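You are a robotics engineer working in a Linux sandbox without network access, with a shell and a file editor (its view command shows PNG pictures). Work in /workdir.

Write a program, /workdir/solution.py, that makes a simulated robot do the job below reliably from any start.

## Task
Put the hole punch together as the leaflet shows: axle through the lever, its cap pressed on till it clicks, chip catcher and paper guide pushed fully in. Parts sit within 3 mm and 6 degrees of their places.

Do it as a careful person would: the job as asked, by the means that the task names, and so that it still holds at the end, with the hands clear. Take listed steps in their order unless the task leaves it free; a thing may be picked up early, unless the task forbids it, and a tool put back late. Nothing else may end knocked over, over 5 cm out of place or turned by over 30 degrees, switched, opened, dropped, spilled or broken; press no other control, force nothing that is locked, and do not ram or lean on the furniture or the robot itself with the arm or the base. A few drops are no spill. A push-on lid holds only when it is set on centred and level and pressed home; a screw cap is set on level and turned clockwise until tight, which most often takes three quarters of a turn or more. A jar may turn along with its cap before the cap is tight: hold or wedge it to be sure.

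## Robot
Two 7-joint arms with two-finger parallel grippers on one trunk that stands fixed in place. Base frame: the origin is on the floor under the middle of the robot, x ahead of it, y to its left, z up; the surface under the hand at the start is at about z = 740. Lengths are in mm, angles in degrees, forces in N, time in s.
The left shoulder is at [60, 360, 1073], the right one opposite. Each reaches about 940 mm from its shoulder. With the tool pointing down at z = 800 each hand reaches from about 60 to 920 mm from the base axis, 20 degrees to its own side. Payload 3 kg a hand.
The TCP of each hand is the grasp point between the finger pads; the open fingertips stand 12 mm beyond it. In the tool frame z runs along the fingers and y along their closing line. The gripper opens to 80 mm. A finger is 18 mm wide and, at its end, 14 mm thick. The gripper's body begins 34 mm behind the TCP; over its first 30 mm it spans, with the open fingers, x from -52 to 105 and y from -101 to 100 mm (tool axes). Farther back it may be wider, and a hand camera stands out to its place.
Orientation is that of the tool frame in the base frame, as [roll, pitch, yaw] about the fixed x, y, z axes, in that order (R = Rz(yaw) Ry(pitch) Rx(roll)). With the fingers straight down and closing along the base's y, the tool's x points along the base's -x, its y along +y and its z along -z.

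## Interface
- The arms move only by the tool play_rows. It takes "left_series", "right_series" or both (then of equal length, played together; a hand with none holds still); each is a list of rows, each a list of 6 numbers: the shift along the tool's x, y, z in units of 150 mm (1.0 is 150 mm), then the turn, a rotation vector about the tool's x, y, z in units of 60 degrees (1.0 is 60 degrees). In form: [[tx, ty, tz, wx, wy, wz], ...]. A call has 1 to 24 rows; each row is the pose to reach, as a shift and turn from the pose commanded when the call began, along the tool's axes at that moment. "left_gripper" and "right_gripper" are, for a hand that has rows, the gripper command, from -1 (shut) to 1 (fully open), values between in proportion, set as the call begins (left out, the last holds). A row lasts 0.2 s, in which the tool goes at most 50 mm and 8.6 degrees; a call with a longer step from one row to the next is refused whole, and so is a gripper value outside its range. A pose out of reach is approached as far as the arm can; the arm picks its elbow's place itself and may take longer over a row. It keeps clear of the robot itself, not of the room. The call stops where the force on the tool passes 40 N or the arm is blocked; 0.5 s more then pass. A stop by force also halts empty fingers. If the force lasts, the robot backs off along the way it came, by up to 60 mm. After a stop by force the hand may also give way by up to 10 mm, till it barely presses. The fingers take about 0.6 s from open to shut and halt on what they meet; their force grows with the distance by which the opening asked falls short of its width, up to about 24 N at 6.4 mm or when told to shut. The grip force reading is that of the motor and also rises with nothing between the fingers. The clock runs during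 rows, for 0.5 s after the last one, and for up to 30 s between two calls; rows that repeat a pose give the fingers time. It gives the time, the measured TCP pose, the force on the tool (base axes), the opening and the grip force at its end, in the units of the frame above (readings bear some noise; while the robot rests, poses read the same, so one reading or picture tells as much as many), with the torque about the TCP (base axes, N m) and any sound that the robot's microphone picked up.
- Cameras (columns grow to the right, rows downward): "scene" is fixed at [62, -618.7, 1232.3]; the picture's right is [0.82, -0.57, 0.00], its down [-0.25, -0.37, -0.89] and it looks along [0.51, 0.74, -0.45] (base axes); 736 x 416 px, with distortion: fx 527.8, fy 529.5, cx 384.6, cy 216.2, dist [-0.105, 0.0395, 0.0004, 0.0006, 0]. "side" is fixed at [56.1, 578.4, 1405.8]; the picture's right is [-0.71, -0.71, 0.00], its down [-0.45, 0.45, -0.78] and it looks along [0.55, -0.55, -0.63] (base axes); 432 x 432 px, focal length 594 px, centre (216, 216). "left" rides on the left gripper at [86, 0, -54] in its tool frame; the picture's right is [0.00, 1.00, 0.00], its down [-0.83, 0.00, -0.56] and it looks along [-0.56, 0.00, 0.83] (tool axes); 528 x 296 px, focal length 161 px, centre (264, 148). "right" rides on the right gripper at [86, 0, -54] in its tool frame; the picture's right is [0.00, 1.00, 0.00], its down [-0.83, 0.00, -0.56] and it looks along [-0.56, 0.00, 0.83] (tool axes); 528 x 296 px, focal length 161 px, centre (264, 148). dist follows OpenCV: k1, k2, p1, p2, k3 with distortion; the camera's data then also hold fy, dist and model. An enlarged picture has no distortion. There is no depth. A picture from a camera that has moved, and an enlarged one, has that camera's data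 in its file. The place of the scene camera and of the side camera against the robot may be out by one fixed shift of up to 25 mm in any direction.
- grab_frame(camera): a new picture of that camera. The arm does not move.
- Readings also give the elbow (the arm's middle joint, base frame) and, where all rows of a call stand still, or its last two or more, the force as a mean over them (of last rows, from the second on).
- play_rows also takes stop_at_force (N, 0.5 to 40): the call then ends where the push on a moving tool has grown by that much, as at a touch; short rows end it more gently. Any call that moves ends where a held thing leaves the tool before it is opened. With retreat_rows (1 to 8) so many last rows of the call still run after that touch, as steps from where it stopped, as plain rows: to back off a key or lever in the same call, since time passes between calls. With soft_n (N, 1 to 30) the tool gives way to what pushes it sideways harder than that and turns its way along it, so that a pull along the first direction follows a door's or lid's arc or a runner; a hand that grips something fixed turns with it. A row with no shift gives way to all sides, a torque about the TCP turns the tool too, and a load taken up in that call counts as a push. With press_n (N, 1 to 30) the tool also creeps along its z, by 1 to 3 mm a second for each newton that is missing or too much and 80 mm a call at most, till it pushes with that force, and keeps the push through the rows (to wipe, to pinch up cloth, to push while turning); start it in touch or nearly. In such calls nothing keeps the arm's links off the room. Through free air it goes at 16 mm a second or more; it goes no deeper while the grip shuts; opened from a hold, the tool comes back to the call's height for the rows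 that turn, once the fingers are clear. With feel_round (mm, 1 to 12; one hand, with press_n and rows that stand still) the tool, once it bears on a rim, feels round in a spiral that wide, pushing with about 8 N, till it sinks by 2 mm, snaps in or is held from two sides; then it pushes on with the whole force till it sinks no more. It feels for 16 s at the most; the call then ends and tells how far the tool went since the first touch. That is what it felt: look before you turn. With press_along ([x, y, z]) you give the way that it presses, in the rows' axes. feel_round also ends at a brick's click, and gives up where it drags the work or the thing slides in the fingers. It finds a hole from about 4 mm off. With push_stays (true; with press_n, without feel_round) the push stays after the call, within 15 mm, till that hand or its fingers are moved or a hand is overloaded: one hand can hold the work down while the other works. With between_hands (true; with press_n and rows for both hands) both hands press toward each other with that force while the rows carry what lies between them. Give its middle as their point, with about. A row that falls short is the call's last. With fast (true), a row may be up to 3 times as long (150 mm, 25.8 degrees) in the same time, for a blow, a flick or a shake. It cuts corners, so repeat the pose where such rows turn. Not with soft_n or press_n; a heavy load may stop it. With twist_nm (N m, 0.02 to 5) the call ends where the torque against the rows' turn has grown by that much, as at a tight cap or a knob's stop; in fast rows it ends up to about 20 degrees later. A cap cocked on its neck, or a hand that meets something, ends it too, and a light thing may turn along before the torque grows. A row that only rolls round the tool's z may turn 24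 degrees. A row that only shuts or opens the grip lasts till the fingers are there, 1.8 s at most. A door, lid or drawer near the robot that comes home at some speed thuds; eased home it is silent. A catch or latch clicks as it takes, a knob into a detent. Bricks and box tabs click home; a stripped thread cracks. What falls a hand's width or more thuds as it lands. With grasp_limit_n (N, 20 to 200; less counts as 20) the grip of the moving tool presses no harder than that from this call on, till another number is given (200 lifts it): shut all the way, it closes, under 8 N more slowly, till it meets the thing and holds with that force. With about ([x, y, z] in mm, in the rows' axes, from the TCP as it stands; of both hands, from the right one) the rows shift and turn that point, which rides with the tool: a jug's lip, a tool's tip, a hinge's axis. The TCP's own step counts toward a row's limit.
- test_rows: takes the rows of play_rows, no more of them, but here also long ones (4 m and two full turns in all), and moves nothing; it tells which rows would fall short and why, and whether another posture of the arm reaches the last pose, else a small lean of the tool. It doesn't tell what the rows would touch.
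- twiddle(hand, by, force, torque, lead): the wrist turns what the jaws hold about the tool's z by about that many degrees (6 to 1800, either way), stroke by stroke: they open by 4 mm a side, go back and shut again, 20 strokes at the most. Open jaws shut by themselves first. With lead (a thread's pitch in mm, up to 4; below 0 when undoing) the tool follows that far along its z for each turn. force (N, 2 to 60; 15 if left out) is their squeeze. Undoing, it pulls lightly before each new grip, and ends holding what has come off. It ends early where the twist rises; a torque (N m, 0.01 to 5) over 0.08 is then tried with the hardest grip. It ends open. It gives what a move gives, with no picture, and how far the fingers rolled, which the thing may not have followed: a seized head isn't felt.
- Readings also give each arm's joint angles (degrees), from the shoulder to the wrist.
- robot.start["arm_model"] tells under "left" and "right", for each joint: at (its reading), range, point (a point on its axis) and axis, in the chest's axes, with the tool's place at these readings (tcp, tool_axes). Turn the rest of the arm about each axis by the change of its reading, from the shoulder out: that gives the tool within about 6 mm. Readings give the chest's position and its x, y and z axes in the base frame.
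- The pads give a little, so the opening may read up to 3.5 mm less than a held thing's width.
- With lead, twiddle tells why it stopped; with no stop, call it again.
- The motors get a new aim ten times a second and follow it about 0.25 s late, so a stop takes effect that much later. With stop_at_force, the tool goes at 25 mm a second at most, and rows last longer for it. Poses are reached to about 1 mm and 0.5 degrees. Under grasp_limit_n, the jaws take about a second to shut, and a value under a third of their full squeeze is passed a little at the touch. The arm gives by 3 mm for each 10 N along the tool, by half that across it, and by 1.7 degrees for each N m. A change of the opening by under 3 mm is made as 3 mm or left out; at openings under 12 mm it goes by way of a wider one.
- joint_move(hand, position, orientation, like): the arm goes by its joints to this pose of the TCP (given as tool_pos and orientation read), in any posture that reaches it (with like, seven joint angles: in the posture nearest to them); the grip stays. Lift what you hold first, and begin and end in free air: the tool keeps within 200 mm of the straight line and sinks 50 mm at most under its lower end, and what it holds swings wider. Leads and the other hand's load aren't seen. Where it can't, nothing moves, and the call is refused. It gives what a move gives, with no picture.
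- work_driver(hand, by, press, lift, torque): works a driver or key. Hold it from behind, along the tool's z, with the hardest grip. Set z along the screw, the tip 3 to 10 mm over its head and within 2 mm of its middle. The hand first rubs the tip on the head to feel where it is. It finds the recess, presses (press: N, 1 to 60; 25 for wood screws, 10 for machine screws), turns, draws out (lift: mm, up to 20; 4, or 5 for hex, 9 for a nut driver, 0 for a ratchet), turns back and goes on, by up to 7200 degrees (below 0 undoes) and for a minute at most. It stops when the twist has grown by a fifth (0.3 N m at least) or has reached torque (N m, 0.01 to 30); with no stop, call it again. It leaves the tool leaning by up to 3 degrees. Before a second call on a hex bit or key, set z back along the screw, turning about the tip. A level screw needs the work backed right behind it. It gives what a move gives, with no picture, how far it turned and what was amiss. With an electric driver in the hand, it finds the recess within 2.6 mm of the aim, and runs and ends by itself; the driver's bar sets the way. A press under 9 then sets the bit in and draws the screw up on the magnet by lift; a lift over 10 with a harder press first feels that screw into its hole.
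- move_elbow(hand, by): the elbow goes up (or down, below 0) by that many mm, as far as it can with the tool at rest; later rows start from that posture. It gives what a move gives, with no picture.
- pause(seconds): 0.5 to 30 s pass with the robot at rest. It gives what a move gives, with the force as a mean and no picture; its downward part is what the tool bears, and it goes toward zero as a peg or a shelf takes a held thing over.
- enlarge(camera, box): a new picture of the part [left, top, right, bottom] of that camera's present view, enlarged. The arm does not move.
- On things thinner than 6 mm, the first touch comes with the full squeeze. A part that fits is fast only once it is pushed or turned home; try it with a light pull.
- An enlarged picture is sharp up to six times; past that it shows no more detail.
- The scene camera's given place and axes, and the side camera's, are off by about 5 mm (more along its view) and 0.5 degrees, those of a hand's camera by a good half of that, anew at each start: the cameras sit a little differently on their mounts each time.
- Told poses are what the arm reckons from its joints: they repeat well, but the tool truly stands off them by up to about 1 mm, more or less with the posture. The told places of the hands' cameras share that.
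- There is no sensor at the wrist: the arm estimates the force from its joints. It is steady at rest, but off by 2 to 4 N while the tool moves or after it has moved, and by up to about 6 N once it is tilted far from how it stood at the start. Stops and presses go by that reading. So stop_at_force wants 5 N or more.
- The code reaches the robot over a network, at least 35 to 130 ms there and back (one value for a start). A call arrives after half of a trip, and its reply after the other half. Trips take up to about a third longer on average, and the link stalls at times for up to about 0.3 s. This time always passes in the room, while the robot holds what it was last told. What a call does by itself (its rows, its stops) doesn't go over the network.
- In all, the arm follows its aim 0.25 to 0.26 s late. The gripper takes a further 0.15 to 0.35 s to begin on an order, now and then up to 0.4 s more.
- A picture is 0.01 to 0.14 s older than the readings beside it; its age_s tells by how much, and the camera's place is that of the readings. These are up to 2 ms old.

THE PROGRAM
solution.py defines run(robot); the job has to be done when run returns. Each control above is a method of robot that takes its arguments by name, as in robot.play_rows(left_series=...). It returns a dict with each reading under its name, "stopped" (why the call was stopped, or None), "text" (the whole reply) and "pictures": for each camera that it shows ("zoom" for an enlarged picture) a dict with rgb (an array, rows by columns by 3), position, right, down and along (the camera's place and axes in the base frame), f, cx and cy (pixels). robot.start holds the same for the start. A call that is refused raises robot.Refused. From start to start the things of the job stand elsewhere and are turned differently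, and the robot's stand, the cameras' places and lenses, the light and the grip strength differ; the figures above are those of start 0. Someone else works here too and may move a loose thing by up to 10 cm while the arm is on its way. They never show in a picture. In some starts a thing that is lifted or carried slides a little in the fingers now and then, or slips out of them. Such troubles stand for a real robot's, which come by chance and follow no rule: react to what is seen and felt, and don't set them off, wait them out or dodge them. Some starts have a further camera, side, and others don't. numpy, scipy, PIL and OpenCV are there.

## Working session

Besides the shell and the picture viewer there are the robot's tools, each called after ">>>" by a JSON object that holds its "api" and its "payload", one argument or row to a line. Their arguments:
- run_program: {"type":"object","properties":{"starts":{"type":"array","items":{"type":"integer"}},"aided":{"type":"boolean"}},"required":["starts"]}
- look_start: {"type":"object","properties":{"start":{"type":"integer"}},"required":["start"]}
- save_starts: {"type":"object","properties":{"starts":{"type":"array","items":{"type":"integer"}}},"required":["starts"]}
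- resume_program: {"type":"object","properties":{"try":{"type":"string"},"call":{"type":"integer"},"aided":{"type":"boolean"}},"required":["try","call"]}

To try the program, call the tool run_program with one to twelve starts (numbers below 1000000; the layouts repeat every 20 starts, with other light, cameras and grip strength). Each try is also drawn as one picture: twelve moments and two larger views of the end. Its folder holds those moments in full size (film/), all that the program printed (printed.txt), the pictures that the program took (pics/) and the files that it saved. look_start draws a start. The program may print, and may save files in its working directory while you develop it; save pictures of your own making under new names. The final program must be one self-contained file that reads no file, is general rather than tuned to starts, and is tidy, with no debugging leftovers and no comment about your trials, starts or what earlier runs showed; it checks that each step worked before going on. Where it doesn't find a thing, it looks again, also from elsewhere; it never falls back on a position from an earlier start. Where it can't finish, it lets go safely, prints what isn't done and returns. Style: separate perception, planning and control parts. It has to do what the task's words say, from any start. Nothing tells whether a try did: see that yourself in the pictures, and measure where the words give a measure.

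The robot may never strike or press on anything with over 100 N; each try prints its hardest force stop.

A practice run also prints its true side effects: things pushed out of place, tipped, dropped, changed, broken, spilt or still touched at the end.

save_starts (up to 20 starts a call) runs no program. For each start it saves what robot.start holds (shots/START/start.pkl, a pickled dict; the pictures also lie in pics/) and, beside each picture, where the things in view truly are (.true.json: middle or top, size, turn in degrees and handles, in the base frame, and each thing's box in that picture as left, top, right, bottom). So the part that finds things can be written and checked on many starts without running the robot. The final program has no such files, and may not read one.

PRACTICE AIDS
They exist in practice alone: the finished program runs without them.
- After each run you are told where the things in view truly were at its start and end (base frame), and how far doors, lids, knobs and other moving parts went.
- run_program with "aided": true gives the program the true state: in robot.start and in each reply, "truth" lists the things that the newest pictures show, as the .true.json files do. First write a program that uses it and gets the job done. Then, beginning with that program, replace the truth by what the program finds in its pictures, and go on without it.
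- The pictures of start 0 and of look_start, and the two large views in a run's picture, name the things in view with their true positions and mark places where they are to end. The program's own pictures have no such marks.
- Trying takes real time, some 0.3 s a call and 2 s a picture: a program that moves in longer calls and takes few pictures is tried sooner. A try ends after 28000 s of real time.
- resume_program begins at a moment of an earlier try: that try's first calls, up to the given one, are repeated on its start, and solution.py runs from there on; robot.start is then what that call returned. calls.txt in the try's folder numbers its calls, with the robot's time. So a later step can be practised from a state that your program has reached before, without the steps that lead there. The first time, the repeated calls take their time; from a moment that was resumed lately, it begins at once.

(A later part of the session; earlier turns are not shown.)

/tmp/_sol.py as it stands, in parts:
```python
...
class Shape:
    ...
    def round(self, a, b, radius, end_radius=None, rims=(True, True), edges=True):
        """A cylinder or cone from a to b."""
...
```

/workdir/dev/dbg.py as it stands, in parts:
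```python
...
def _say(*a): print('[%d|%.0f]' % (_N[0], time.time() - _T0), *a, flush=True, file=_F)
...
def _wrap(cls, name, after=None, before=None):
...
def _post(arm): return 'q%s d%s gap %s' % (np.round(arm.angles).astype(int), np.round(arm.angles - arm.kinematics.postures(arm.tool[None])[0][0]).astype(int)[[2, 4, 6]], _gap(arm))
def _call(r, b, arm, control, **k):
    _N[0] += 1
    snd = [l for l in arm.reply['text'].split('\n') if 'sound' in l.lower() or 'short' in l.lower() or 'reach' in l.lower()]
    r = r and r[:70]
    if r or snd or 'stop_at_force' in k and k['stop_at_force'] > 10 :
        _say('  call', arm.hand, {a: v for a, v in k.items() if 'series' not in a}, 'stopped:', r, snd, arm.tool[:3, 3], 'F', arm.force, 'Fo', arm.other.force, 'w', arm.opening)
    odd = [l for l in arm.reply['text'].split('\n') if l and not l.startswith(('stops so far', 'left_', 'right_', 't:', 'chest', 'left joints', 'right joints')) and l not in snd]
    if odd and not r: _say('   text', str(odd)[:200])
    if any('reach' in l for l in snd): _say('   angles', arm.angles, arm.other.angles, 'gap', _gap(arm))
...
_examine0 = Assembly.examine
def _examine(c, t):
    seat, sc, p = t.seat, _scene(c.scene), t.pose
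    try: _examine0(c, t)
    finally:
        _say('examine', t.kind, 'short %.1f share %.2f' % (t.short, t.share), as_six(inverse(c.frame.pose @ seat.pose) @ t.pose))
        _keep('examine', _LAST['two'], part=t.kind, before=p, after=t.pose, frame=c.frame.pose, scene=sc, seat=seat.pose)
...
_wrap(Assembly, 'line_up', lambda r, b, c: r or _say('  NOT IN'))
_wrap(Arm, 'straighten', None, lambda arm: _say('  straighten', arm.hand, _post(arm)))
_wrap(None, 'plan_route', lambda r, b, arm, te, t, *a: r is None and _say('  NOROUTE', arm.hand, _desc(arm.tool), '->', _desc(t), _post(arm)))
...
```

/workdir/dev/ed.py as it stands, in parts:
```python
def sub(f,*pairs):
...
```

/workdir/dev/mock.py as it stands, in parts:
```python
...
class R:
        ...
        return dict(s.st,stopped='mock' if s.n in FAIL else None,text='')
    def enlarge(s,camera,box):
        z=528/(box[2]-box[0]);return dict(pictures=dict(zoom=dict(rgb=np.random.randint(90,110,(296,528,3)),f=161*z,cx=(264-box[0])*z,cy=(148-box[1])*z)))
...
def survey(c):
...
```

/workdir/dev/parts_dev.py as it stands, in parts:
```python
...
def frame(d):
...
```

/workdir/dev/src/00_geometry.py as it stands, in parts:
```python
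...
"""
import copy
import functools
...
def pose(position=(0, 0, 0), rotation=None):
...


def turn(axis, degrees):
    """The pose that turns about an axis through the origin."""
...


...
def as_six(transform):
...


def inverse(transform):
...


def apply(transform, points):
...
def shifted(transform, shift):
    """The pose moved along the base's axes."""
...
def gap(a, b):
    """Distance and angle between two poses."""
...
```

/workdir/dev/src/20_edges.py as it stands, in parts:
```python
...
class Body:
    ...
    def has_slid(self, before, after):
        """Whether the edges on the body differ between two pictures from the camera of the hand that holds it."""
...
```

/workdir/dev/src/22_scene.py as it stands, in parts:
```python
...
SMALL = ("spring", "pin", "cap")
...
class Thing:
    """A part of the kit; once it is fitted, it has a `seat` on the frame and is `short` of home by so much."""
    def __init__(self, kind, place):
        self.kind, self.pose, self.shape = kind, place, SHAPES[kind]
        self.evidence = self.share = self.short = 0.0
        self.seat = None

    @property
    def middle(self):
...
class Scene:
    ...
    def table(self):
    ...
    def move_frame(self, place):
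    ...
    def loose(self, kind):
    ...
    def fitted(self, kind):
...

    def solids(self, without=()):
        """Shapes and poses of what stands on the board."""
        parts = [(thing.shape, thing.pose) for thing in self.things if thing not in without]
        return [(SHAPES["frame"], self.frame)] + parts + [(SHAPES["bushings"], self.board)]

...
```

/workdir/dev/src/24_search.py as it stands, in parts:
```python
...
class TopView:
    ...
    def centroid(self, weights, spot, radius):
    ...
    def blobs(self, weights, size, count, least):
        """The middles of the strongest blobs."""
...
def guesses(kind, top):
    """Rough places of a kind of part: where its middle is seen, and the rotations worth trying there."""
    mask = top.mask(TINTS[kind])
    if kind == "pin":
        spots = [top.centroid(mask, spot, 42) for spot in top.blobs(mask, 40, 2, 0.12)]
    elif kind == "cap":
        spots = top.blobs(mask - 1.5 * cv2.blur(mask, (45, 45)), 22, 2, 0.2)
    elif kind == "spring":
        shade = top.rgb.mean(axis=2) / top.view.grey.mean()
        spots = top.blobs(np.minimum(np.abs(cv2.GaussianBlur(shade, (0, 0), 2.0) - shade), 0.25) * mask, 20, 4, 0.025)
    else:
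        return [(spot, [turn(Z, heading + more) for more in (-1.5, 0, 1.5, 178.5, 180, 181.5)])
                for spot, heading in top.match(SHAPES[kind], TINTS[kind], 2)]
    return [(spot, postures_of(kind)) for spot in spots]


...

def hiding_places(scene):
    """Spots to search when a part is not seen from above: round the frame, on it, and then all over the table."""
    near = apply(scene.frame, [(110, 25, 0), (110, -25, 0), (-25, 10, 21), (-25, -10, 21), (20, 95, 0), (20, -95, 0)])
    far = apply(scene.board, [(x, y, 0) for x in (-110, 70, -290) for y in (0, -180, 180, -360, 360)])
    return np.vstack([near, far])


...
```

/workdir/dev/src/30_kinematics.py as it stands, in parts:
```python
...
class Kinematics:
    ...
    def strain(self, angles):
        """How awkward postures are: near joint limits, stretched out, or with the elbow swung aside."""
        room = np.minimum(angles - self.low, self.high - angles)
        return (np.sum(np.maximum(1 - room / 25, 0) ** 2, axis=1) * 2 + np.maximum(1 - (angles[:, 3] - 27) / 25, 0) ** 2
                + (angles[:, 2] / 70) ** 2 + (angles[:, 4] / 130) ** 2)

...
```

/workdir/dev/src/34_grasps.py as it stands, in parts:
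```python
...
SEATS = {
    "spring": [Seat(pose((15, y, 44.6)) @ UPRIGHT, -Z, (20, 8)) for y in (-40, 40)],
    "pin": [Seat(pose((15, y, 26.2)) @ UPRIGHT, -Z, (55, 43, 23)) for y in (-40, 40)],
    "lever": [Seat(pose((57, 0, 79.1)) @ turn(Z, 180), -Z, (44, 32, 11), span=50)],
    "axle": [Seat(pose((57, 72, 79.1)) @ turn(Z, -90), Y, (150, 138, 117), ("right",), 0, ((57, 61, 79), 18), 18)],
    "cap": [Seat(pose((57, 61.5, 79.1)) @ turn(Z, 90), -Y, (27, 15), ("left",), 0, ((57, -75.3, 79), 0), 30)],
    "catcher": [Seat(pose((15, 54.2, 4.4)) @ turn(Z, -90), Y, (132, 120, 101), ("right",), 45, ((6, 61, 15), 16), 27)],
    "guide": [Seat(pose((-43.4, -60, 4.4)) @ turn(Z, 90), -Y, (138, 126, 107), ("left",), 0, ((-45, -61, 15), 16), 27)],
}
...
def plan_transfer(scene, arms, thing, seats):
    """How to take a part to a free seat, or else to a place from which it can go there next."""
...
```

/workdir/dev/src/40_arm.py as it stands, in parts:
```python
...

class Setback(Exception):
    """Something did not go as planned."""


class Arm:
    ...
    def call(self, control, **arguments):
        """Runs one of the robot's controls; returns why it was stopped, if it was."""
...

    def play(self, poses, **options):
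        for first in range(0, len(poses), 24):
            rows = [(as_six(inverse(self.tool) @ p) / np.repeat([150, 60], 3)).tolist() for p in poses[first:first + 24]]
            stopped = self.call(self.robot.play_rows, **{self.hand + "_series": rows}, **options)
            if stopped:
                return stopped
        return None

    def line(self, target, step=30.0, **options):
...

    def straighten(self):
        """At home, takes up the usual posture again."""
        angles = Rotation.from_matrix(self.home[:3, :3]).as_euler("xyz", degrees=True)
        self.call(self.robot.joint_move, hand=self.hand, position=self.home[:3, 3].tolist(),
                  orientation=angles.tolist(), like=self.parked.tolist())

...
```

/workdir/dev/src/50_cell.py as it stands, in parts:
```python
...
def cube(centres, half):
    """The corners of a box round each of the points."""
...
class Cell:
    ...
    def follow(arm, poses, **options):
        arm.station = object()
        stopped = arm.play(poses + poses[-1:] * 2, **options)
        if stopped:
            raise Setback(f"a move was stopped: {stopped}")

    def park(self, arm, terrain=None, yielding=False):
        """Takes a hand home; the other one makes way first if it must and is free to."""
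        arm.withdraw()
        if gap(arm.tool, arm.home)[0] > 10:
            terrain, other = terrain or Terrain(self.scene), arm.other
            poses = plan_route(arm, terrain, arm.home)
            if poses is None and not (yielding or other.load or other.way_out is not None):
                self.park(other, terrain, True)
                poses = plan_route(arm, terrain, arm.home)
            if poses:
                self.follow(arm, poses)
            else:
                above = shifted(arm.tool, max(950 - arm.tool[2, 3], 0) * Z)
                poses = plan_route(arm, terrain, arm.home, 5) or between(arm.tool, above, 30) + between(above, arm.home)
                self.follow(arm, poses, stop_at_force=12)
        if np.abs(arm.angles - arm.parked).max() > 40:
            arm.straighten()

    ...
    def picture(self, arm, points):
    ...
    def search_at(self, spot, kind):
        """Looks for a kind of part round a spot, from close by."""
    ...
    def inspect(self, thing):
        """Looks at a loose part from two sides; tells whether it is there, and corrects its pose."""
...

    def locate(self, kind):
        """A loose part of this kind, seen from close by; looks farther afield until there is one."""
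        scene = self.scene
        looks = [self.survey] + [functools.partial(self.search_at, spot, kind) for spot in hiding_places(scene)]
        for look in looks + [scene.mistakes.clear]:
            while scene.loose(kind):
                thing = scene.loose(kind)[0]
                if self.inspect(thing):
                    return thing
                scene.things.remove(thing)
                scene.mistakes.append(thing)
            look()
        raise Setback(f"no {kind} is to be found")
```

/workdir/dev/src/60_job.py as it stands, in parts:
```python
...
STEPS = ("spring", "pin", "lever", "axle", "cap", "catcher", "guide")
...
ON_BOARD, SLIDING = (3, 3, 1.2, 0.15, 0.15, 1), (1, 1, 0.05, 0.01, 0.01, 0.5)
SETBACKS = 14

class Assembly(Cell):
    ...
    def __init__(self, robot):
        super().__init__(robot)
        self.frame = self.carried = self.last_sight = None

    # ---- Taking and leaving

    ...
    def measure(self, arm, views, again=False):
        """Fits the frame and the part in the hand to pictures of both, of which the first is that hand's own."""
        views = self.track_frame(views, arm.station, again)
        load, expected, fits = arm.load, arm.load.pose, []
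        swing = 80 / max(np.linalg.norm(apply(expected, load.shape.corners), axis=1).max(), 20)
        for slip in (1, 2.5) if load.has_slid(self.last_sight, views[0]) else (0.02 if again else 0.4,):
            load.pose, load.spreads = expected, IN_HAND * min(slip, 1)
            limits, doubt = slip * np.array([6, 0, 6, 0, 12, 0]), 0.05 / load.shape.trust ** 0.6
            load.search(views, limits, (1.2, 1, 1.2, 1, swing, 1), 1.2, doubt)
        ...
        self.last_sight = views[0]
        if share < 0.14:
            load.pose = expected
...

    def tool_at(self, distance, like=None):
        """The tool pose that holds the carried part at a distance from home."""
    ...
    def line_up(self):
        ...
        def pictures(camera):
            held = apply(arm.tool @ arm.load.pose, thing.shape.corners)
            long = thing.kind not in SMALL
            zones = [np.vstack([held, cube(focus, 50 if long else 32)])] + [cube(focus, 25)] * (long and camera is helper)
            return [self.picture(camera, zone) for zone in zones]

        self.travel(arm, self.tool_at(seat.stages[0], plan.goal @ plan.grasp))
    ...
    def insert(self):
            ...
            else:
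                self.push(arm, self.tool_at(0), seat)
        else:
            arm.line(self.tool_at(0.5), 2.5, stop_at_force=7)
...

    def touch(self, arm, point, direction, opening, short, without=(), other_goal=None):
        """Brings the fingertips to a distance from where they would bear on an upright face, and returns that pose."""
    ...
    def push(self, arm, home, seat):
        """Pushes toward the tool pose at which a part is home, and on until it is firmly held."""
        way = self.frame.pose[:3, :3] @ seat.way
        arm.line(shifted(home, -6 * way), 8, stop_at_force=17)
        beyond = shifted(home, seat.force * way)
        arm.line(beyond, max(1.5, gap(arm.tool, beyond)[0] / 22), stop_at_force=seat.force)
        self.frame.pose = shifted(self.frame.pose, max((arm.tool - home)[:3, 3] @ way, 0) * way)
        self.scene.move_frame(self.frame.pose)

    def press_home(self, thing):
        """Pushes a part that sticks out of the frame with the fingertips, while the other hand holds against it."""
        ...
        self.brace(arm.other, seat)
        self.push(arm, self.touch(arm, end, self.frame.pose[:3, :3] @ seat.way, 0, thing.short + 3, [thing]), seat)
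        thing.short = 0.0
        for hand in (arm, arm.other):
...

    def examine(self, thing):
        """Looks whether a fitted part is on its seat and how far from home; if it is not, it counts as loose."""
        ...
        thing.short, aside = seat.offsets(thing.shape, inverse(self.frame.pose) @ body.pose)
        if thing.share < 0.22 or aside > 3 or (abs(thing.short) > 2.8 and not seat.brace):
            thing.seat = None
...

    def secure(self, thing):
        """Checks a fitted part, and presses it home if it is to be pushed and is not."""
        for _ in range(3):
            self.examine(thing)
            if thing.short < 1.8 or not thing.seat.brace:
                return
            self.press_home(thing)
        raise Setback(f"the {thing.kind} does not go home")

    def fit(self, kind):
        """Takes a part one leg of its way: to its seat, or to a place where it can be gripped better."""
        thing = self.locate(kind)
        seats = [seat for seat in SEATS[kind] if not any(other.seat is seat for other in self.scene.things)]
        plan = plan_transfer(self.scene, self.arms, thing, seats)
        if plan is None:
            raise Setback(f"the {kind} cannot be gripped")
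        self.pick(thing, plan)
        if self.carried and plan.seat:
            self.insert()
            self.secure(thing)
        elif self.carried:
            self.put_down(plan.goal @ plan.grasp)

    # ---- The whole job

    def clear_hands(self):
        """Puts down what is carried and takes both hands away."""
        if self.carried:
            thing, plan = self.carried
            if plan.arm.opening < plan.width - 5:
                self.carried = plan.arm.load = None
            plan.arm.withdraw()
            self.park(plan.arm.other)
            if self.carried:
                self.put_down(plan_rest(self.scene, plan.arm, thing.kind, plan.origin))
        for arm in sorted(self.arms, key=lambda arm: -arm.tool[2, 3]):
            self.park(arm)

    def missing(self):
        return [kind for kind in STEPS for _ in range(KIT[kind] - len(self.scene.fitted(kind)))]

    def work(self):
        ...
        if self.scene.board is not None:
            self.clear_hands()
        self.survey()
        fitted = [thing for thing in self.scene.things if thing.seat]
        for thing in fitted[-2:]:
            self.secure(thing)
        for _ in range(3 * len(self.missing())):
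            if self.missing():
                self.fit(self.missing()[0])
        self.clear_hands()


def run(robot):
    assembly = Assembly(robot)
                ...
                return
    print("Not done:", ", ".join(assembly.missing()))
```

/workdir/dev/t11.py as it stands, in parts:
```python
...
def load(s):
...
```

```bash
cd /workdir/dev; export OMP_NUM_THREADS=1 OPENBLAS_NUM_THREADS=1
python3 - <<'E'
from ed import sub
sub('30_kinematics.py','''        """How awkward postures are: near joint limits, stretched out, or with the elbow swung aside."""''',
'''        """How awkward postures are: near joint limits, with a straight elbow or wrist, or with the elbow swung aside."""''',
'''                + (angles[:, 2] / 70) ** 2 + (angles[:, 4] / 130) ** 2)''','''                + 1.5 * np.maximum(1 - angles[:, 5] / 28, 0) ** 2 + (angles[:, 2] / 70) ** 2 + (angles[:, 4] / 130) ** 2)''')
sub('34_grasps.py','pose((-43.4, -60, 4.4)) @ turn(Z, 90), -Y, (138, 126, 107)','pose((-43.4, -29.5, 4.4)) @ turn(Z, 90), -Y, (108, 96, 77)',
'pose((57, 61.5, 79.1)) @ turn(Z, 90), -Y, (27, 15)','pose((57, 62, 79.1)) @ turn(Z, 90), -Y, (27, 15)')
sub('40_arm.py','''    def play(self, poses, **options):
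        for first in range(0, len(poses), 24):
            rows = [(as_six(inverse(self.tool) @ p) / np.repeat([150, 60], 3)).tolist() for p in poses[first:first + 24]]
            stopped = self.call(self.robot.play_rows, **{self.hand + "_series": rows}, **options)
            if stopped:
                return stopped
        return None
''','''    def series(self, poses):
        return {self.hand + "_series": [(as_six(inverse(self.tool) @ p) / np.repeat([150, 60], 3)).tolist() for p in poses]}

    def play(self, poses, **options):
        """Moves through poses, as far as the arm keeps up with them; returns why it was stopped, if it was."""
        for first in range(0, len(poses), ROWS):
            distance, angle = gap(self.tool, poses[first])
            if distance > 49.5 or angle > 8.5:
                break
            stopped = self.call(self.robot.play_rows, **self.series(poses[first:first + ROWS]), **options)
            if stopped:
                return stopped
        return None

    def press(self, shift, other_shift, force):
        """Moves both hands at once, until one of them pushes with the force; tells whether there was a click."""
        shares = np.arange(1, ROWS + 1) / ROWS
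        self.call(self.robot.play_rows, stop_at_force=force, **self.series([shifted(self.tool, s * shift) for s in shares]),
                  **self.other.series([shifted(self.other.tool, s * other_shift) for s in shares]))
        return self.clicked()

    def clicked(self):
        return any(sound in str(self.reply.get("heard")) for sound in ("snap", "click"))
''','''class Setback''','''ROWS = 24


class Setback''','''    def straighten(self):''','''    def raise_elbow(self):
        """Brings the elbow back up if it has swung far to one side."""
        for _ in range(3):
            if 45 < abs(self.angles[2]) < 135 and abs(self.angles[1]) > 20:
                self.call(self.robot.move_elbow, hand=self.hand, by=300)

    def straighten(self):''')
sub('50_cell.py','''            raise Setback(f"a move was stopped: {stopped}")
''','''            raise Setback(f"a move was stopped: {stopped}")
        arm.raise_elbow()
''','''        if gap(arm.tool, arm.home)[0] > 10:
            terrain, other''','''        for _ in range(3):
            if gap(arm.tool, arm.home)[0] < 10:
                break
            terrain, other''','''        if np.abs(arm.angles - arm.parked).max() > 40:
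            arm.straighten()''','''        if gap(arm.tool, arm.home)[0] > 100:
            raise Setback("the arm does not get home")
        if np.abs(arm.angles - arm.parked).max() > 40:
            arm.straighten()''',
'''
    def locate(self, kind):
        """A loose part of this kind, seen from close by; looks farther afield until there is one."""
        scene = self.scene
        looks = [self.survey] + [functools.partial(self.search_at, spot, kind) for spot in hiding_places(scene)]
        for look in looks + [scene.mistakes.clear]:
            while scene.loose(kind):
                thing = scene.loose(kind)[0]
                if self.inspect(thing):
                    return thing
                scene.things.remove(thing)
                scene.mistakes.append(thing)
            look()
        raise Setback(f"no {kind} is to be found")
''','''
    def confirm(self, kind):
        """A loose part of this kind that a close look bears out, if there is one."""
        for thing in self.scene.loose(kind):
            if self.inspect(thing):
                return thing
            self.scene.dismiss(thing)
        return None
''')
sub('22_scene.py','''        self.seat = None

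''','''        self.seat, self.clicked = None, False

''','''    def solids(self''','''    def free_seats(self, kind):
        return [seat for seat in SEATS[kind] if not any(thing.seat is seat for thing in self.things)]

    def dismiss(self, thing):
        """Forgets a part that is not there, and keeps it from being found again."""
        self.things.remove(thing)
        self.mistakes.append(thing)

    def solids(self''')
sub('24_search.py','''        spots = [top.centroid(mask, spot, 42) for spot in top.blobs(mask, 40, 2, 0.12)]''',
'''        spots = [top.centroid(mask, spot, radius) for spot in top.blobs(mask, 30, 2, 0.15) for radius in (42, 22)]''',
'''def hiding_places(scene):
    """Spots to search when a part is not seen from above: round the frame, on it, and then all over the table."""''',
'''def hiding_places(scene, last_seen):
    """Spots to search when a part is not seen from above: on and round the frame, then all over the table."""''',
'''    return np.vstack([near, far])''','''    return [spot for spots in (near, far) for spot in sorted(spots, key=lambda spot: np.linalg.norm(spot - last_seen))]''')
sub('60_job.py',
'''        self.frame = self.carried = self.last_sight = None
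''','''        self.frame = self.carried = self.last_sight = None
        self.last_seen = np.zeros(3)
''',
'''        for slip in (1, 2.5) if load.has_slid(self.last_sight, views[0]) else (0.02 if again else 0.4,):''',
'''        slid = load.has_slid(self.last_sight, views[0])
        for slip in (1, 2.5) if slid else (0.02 if again else 0.4,):''',
'        if share < 0.14:','        if slid and share < 0.14:',
'''            long = thing.kind not in SMALL
            zones = [np.vstack([held, cube(focus, 50 if long else 32)])] + [cube(focus, 25)] * (long and camera is helper)
            return [self.picture(camera, zone) for zone in zones]
''','''            if thing.kind in ("spring", "pin"):
                zones = [np.vstack([held, cube(focus, 32)])]
            elif camera is arm:
                zones = [np.vstack([held, cube(focus, 50)])]
            else:
                zones = [np.vstack([held, cube([focus, apply(self.frame.pose, 30 * Z)], 45)]), cube(focus, 28)]
            return [self.picture(camera, zone) for zone in zones]
''',
'''                self.push(arm, self.tool_at(0), seat)
''','''                thing.clicked = self.push(arm, self.tool_at(0), seat)
''',
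'''        """Pushes toward the tool pose at which a part is home, and on until it is firmly held."""''',
'''        """Pushes toward the tool pose at which a part is home, and on against the other hand; tells whether it clicked."""''',
'''        beyond = shifted(home, seat.force * way)
        arm.line(beyond, max(1.5, gap(arm.tool, beyond)[0] / 22), stop_at_force=seat.force)
        self.frame.pose = shifted(self.frame.pose, max((arm.tool - home)[:3, 3] @ way, 0) * way)
        self.scene.move_frame(self.frame.pose)
''','''        clicked, give = arm.clicked(), GIVE * seat.force * way
        return arm.press((home - arm.tool)[:3, 3] + give, -give, seat.force) or clicked
''','SETBACKS = 14','GIVE = 0.55\nSETBACKS = 14',
'''        self.push(arm, self.touch(arm, end, self.frame.pose[:3, :3] @ seat.way, 0, thing.short + 3, [thing]), seat)
''','''        home = self.touch(arm, end, self.frame.pose[:3, :3] @ seat.way, 0, max(thing.short, 0) + 3, [thing])
        thing.clicked = self.push(arm, home, seat) or thing.clicked
''',
'''        """Checks a fitted part, and presses it home if it is to be pushed and is not."""
        for _ in range(3):
            self.examine(thing)
            if thing.short < 1.8 or not thing.seat.brace:
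                return
            self.press_home(thing)
        raise Setback(f"the {thing.kind} does not go home")

    def fit(self, kind):
        """Takes a part one leg of its way: to its seat, or to a place where it can be gripped better."""
        thing = self.locate(kind)
        seats = [seat for seat in SEATS[kind] if not any(other.seat is seat for other in self.scene.things)]
        plan = plan_transfer(self.scene, self.arms, thing, seats)
        if plan is None:
            raise Setback(f"the {kind} cannot be gripped")
''','''        """Checks a fitted part, and presses it home if it is to be pushed and is not."""
        self.examine(thing)
        for presses in range(3):
            silent = thing.kind == "cap" and not thing.clicked and not presses
            if not thing.seat.brace or (thing.short < HOME and not silent):
                return
            self.press_home(thing)
            self.examine(thing)
        if thing.short >= HOME:
            raise Setback(f"the {thing.kind} does not go home")

    def fell_into_place(self, kind):
        """Looks whether a part that was lost sits on a free seat."""
        for seat in self.scene.free_seats(kind):
            thing = Thing(kind, self.scene.frame @ seat.pose)
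            thing.seat = seat
            self.scene.things.append(thing)
            try:
                self.examine(thing, 0.3)
            except Setback:
                self.scene.things.remove(thing)
            else:
                self.secure(thing)
                return True
        return False

    def locate(self, kind):
        """A loose part of this kind, seen from close by, or None if it turns out to be on its seat."""
        thing = self.confirm(kind)
        if thing is None:
            self.survey()
            thing = self.confirm(kind)
        if thing is None and self.fell_into_place(kind):
            return None
        for spot in hiding_places(self.scene, self.last_seen):
            if thing is None:
                self.search_at(spot, kind)
                thing = self.confirm(kind)
        if thing is None:
            self.scene.mistakes.clear()
            raise Setback(f"no {kind} is to be found")
        return thing

    def fit(self, kind):
        """Takes a part one leg of its way: to its seat, or to a place where it can be gripped better."""
        thing = self.locate(kind)
        if thing is None:
            return
        self.last_seen = thing.middle
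        plan = plan_transfer(self.scene, self.arms, thing, self.scene.free_seats(kind))
        if plan is None:
            self.scene.dismiss(thing)
            raise Setback(f"the {kind} cannot be gripped")
''','GIVE = 0.55','GIVE = 0.55\nHOME = 1.8',
'    def examine(self, thing):','    def examine(self, thing, least_share=0.22):','if thing.share < 0.22 or aside','if thing.share < least_share or aside',
'''                self.carried = plan.arm.load = None
''','''                self.carried = plan.arm.load = None
                self.last_seen = plan.arm.tool[:3, 3]
''',
'''        fitted = [thing for thing in self.scene.things if thing.seat]
        for thing in fitted[-2:]:
            self.secure(thing)
''','''        step = STEPS.index((self.missing() or STEPS[-1:])[0])
        for kind in STEPS[max(step - 1, 0):step + 1]:
            for thing in self.scene.fitted(kind):
                self.secure(thing)
''',
'''        self.clear_hands()


def run(robot):''','''        self.clear_hands()

    def give_up(self):
        """Lets go of everything as safely as can be, and tells what is left to do."""
        for _ in range(3 * (self.scene.board is not None)):
            with contextlib.suppress(Setback):
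                self.clear_hands()
        short = [thing.kind for thing in self.scene.things if thing.seat and thing.seat.brace and thing.short >= HOME]
        print("Not done:", ", ".join(short + self.missing()) or "the last check")


def run(robot):''','''    print("Not done:", ", ".join(assembly.missing()))''','''    assembly.give_up()''')
sub('00_geometry.py','import copy','import contextlib\nimport copy')
sub('dbg.py',"if 'sound' in l.lower() or","if 'heard' in l.lower() or","def _examine(c, t):","def _examine(c, t, *a):","try: _examine0(c, t)","try: _examine0(c, t, *a)",
"r = r and r[:70]","r = r and r[:18]","_wrap(Arm, 'straighten'","_wrap(Arm, 'raise_elbow', lambda r, b, arm: b is not arm.angles and _say('  elbow', arm.hand, b.round(), _post(arm)), lambda arm: arm.angles)\n_wrap(Arm, 'straighten'")
sub('mock.py',"    def enlarge(","    def move_elbow(s,**k): return dict(s.st,stopped=None,text='')\n    def joint_move(s,hand,like,**k): s.st[hand+'_joint angles']=like;return dict(s.st,stopped=None,text='')\n    def enlarge(")
E
(timeout 500 python3 mock.py 22 > /tmp/mock22.txt 2>&1 &) ; timeout 500 python3 mock.py 35 | tail -30; sleep 8; tail -30 /tmp/mock22.txt; cat t8.py
```

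```text
Setback: there is no place to look from.
[0|0] cwd /tmp/mock35 [443.6, 297.1, 1040.2]
[9|6] plan spring right 0.6 [541 245 766] lean11@36 yaw36 -> [646  95 811] lean11@18 yaw18 g[18.  0.  0.] short 0
[45|14] plan spring left 0.8 [608 272 768] lean0@180 yaw180 -> [646 175 813] lean0@0 yaw-0 g[20.  0.  0.] short 0
[56|15] SETBACK there is no place to look from
[74|22] plan spring right 0.6 [530  25 766] lean11@-144 yaw36 -> [646 175 811] lean11@-0 yaw180 g[18.  0.  0.] short 0
[112|27] plan pin left 2.3 [ 618 -190  756] lean15@-93 yaw-93 -> [639  90 819] lean68@36 yaw-144 g[45.1  0.   8. ] short 0
[149|32] plan pin left 4.1 [642 236 765] lean41@-69 yaw111 -> [638 180 817] lean56@-36 yaw-36 g[43.1  0.   9. ] short 0
[191|38] plan lever left 0.6 [648 380 764] lean12@176 yaw-178 -> [621 135 843] lean0@-0 yaw-0 g[67.12  0.   15.98] short 0
[237|43] plan axle right 1.2 [ 705 -114  768] lean0@-90 yaw90 -> [688  61 829] lean0@90 yaw90 g[146.2   0.    2. ] short 0
[271|45]   touch left [688 211 830] lean40@-90 yaw-90 [0. 0. 0.] q[ -10   39   18  106   44   43 -121] d[ 5 -4  2] gap 191
[285|49] plan cap left 0.9 [ 575 -120  764] lean1@-1 yaw-1 -> [688 209 829] lean0@-90 yaw-90 g[12.4  0.   2. ] short 0
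[312|50]   touch right [688  45 833] lean30@90 yaw90 [0. 0. 0.] q[ 13  50  21  89  21  32 -82] d[ 5 -6  3] gap 91
[326|53]   touch right [688  47 835] lean20@90 yaw90 [0. 0. 0.] q[ 19  49  15  85  11  38 -71] d[ 4 -5  3] gap 367
[329|53]   touch left [688 230 835] lean20@-90 yaw-90 [0. 0. 0.] q[  -2   35   12  108   22   37 -100] d[ 4 -4  2] gap 109
[345|57] plan catcher right 1.2 [484 -30 768] lean27@149 yaw-32 -> [646  38 771] lean30@90 yaw-90 g[129.   0.  19.] short 22
[375|60]   touch left [637 211 764] lean50@-90 yaw90 [0. 0. 0.] q[-13  44  18 111  60  45  40] d[ 7 -5  2] gap 144
[392|62]   touch left [637 211 764] lean50@-90 yaw90 [0. 0. 0.] q[-13  44  18 111  60  45  40] d[ 7 -5  2] gap 604
[395|63]   touch right [646  21 775] lean20@90 yaw90 [0. 0. 0.] q[ 16  49  17  97  11  26 -73] d[ 5 -8  5] gap 121
[412|66] plan guide left 1.6 [417 280 759] lean34@55 yaw-122 -> [587 245 770] lean30@-90 yaw90 g[139.4   0.   18. ] short 0
[444|68]   touch right [586  59 764] lean50@90 yaw-90 [0. 0. 0.] q[ -3  57  42 105  59  15  52] d[ 16 -18   7] gap 155

[0|0] cwd /tmp/mock22 [452.3, 252.1, 1094.0]
[9|7] plan spring right 0.6 [590 132 766] lean11@18 yaw18 -> [645  76 811] lean11@-0 yaw-0 g[18.  0.  0.] short 0
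[45|16] plan spring left 0.7 [670 135 766] lean11@-90 yaw90 -> [641  -4 811] lean11@-0 yaw180 g[18.  0.  5.] short 0
[85|22] plan pin right 2.9 [442  43 756] lean50@-28 yaw152 -> [639  80 821] lean45@-36 yaw-36 g[47.1  0.   8. ] short 0
[128|27] plan pin left 2.5 [426 -38 756] lean40@58 yaw-122 -> [639  -9 819] lean45@36 yaw36 g[45.1  0.   8. ] short 0
[171|32] plan lever left 0.5 [659 239 772] lean1@24 yaw-90 -> [621  36 839] lean0@0 yaw0 g[66.22  0.   11.6 ] short 0
[215|37] plan axle right 2.4 [ 706 -216  773] lean22@90 yaw-90 -> [688 -43 833] lean22@90 yaw-90 g[150.2   0.    6. ] short 0
[246|39]   touch left [687 112 830] lean40@-90 yaw-90 [0. 0. 0.] q[  -5   42   23  103   43   36 -113] d[ 7 -6  3] gap 174
[262|43] plan cap left 0.9 [ 583 -218  764] lean1@180 yaw180 -> [687 110 829] lean0@-90 yaw-90 g[12.4  0.   2. ] short 0
[289|45]   touch right [688 -54 833] lean30@90 yaw90 [0. 0. 0.] q[  4  43  20  99  28  33 -94] d[ 5 -5  3] gap 91
[304|47]   touch right [688 -53 835] lean20@90 yaw-90 [0. 0. 0.] q[16 41  8 97 22 36 95] d[0 0 0] gap 432
[307|47]   touch left [687 132 833] lean30@-90 yaw-90 [0. 0. 0.] q[  -1   39   18  104   32   35 -103] d[ 5 -4  3] gap 71
[325|51] plan catcher right 1.7 [ 456 -195  764] lean4@165 yaw81 -> [646 -78 768] lean0@90 yaw90 g[123.   0.  16.] short 45
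[355|53]   touch left [636 112 764] lean50@-90 yaw90 [0. 0. 0.] q[ -8  47  25 108  62  36  44] d[ 8 -6  2] gap 152
[371|55]   touch left [636 112 764] lean50@-90 yaw90 [0. 0. 0.] q[ -7  47  24 108  63  36  44] d[ 8 -6  2] gap 522
[375|56]   touch right [ 646 -104  770] lean40@90 yaw-90 [0. 0. 0.] q[ -4  45  24 108  50  29  58] d[ 9 -8  4] gap 126
[393|59] plan guide left 2.3 [445 336 771] lean1@74 yaw-28 -> [587 143 775] lean0@-90 yaw-90 g[137.4   0.   23. ] short 0
[424|61]   touch right [586 -41 764] lean50@90 yaw-90 [0. 0. 0.] q[ -1  45  27 113  74  30  39] d[ 7 -5  1] gap 165

from lib import *
import time,sys,os
S=pickle.load(open('survey.pkl','rb'))
NM={'return spring':'spring','punch pin':'pin','punch lever':'lever','lever axle':'axle','axle cap':'cap','chip catcher':'catcher','paper guide':'guide'}
ims=[]
for s in map(int,sys.argv[1:]):
    d=S[s];sc=Scene();sc.frame=pose(d['F']);sc.board=pose(d['F']-(30,0,0));F=d['F']
    tops=[];t0=time.time();W=[View(d[h][2],d[h][1],h) for h in('left','right')]
    sc.leaflet=find_leaflet(sc,W);sc.clutter=find_clutter(sc,W)
    print(s,'leaf',as_six(sc.leaflet@pose((96,0,0))),[(t['centre'],t['yaw']+90) for t in d['truth'] if 'leaf' in t['name']],len(sc.clutter),sc.clutter.min(0)-F,'%.1fs'%(time.time()-t0))
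    for h in('left','right'):
        v=View(d[h][0],d[h][1],h);v.blockers=sc.solids()
        c=v.camera[:3,3];t=TopView(v,(F[0]-420,max(c[1]-380,F[1]-470)),(F[0]+150,min(c[1]+380,F[1]+470)),F[2]+6);t.cover(sc.solids()+[(SHAPES['leaflet'],sc.leaflet)],2);tops.append(t);t.wanted=(t.points[...,1]-F[1])*np.sign(c[1]-F[1])>-25
    for kind in KIT:
        t0=time.time();c=[]
        for t in tops:
            for spot,rots in guesses(kind,t): c.append(identify(sc,kind,[t.view],spot,rots,{'spring':6,'cap':5,'pin':14}.get(kind,18)));c[-1].v=t.view
        c.sort(key=lambda t:-t.evidence);tr=[np.array(t['centre']) for t in d['truth'] if NM.get(t['name'])==kind]
        acc=[]
        for t in c:
            if len(acc)<KIT[kind] and not any(t.overlaps(o) for o in acc): acc.append(t)
        print(s,kind,'%.1fs'%(time.time()-t0),' | '.join('%s%.0f %.2f e%.0f'%('*'*(t in acc),t.evidence,t.share,min([np.linalg.norm(t.middle-q) for q in tr]+[999])) for t in c[:6]))
        sc.things+=acc
        for t in tops: t.cover([(a.shape,a.pose) for a in acc],2)
    for t in tops: t.view.blockers=[]
    for a in sc.things:
        if a.kind in os.environ.get('K','pin spring axle lever'):
            v=a.v;k=min(5,160/a.shape.extent/1.6);im=draw([(v,a.shape,inverse(v.camera)@a.pose)],k,1.3)[0];u,w=(v.project(a.middle)*k).astype(int)
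            ims.append(np.pad(im,((160,160),(160,160),(0,0)))[w:w+320,u:u+320])
mont(ims[:30],'/tmp/m.png',6,1)
```

```bash
cd /workdir; ls dev dev/src; wc -l dev/src/*.py
```

```text
dev:
base0.py
build.py
cam.py
dbg.py
dimfit.py
ed.py
goodsprings.pkl
ld.py
lib.py
mk.py
mkdata.py
mock.py
mont.py
p1.py
p2.py
parts_dev.py
rs.py
scene22.pkl
scene23.pkl
scene25.pkl
scene26.pkl
scene32.pkl
scene34.pkl
scene35.pkl
scene36.pkl
scene37.pkl
scene38.pkl
show.py
src
src_bak1
src_bak2
src_bak3
src_bak4
survey.pkl
t1.py
t10.py
t11.py
t12.py
t13.py
t14.py
t15.py
t2.py
t20.py
t21.py
t22.py
t23.py
t24.py
t25.py
t26.py
t3.py
t30.py
t4.py
t5.py
t6.py
t7.py
t8.py
t9.py

dev/src:
00_geometry.py
10_shapes.py
12_parts.py
20_edges.py
21_camera.py
22_scene.py
24_search.py
30_kinematics.py
32_clearance.py
34_grasps.py
36_routes.py
40_arm.py
50_cell.py
60_job.py
   105 dev/src/00_geometry.py
   150 dev/src/10_shapes.py
   167 dev/src/12_parts.py
   366 dev/src/20_edges.py
    58 dev/src/21_camera.py
   119 dev/src/22_scene.py
   287 dev/src/24_search.py
    84 dev/src/30_kinematics.py
    82 dev/src/32_clearance.py
   191 dev/src/34_grasps.py
    84 dev/src/36_routes.py
   145 dev/src/40_arm.py
   172 dev/src/50_cell.py
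   340 dev/src/60_job.py
  2350 total
```

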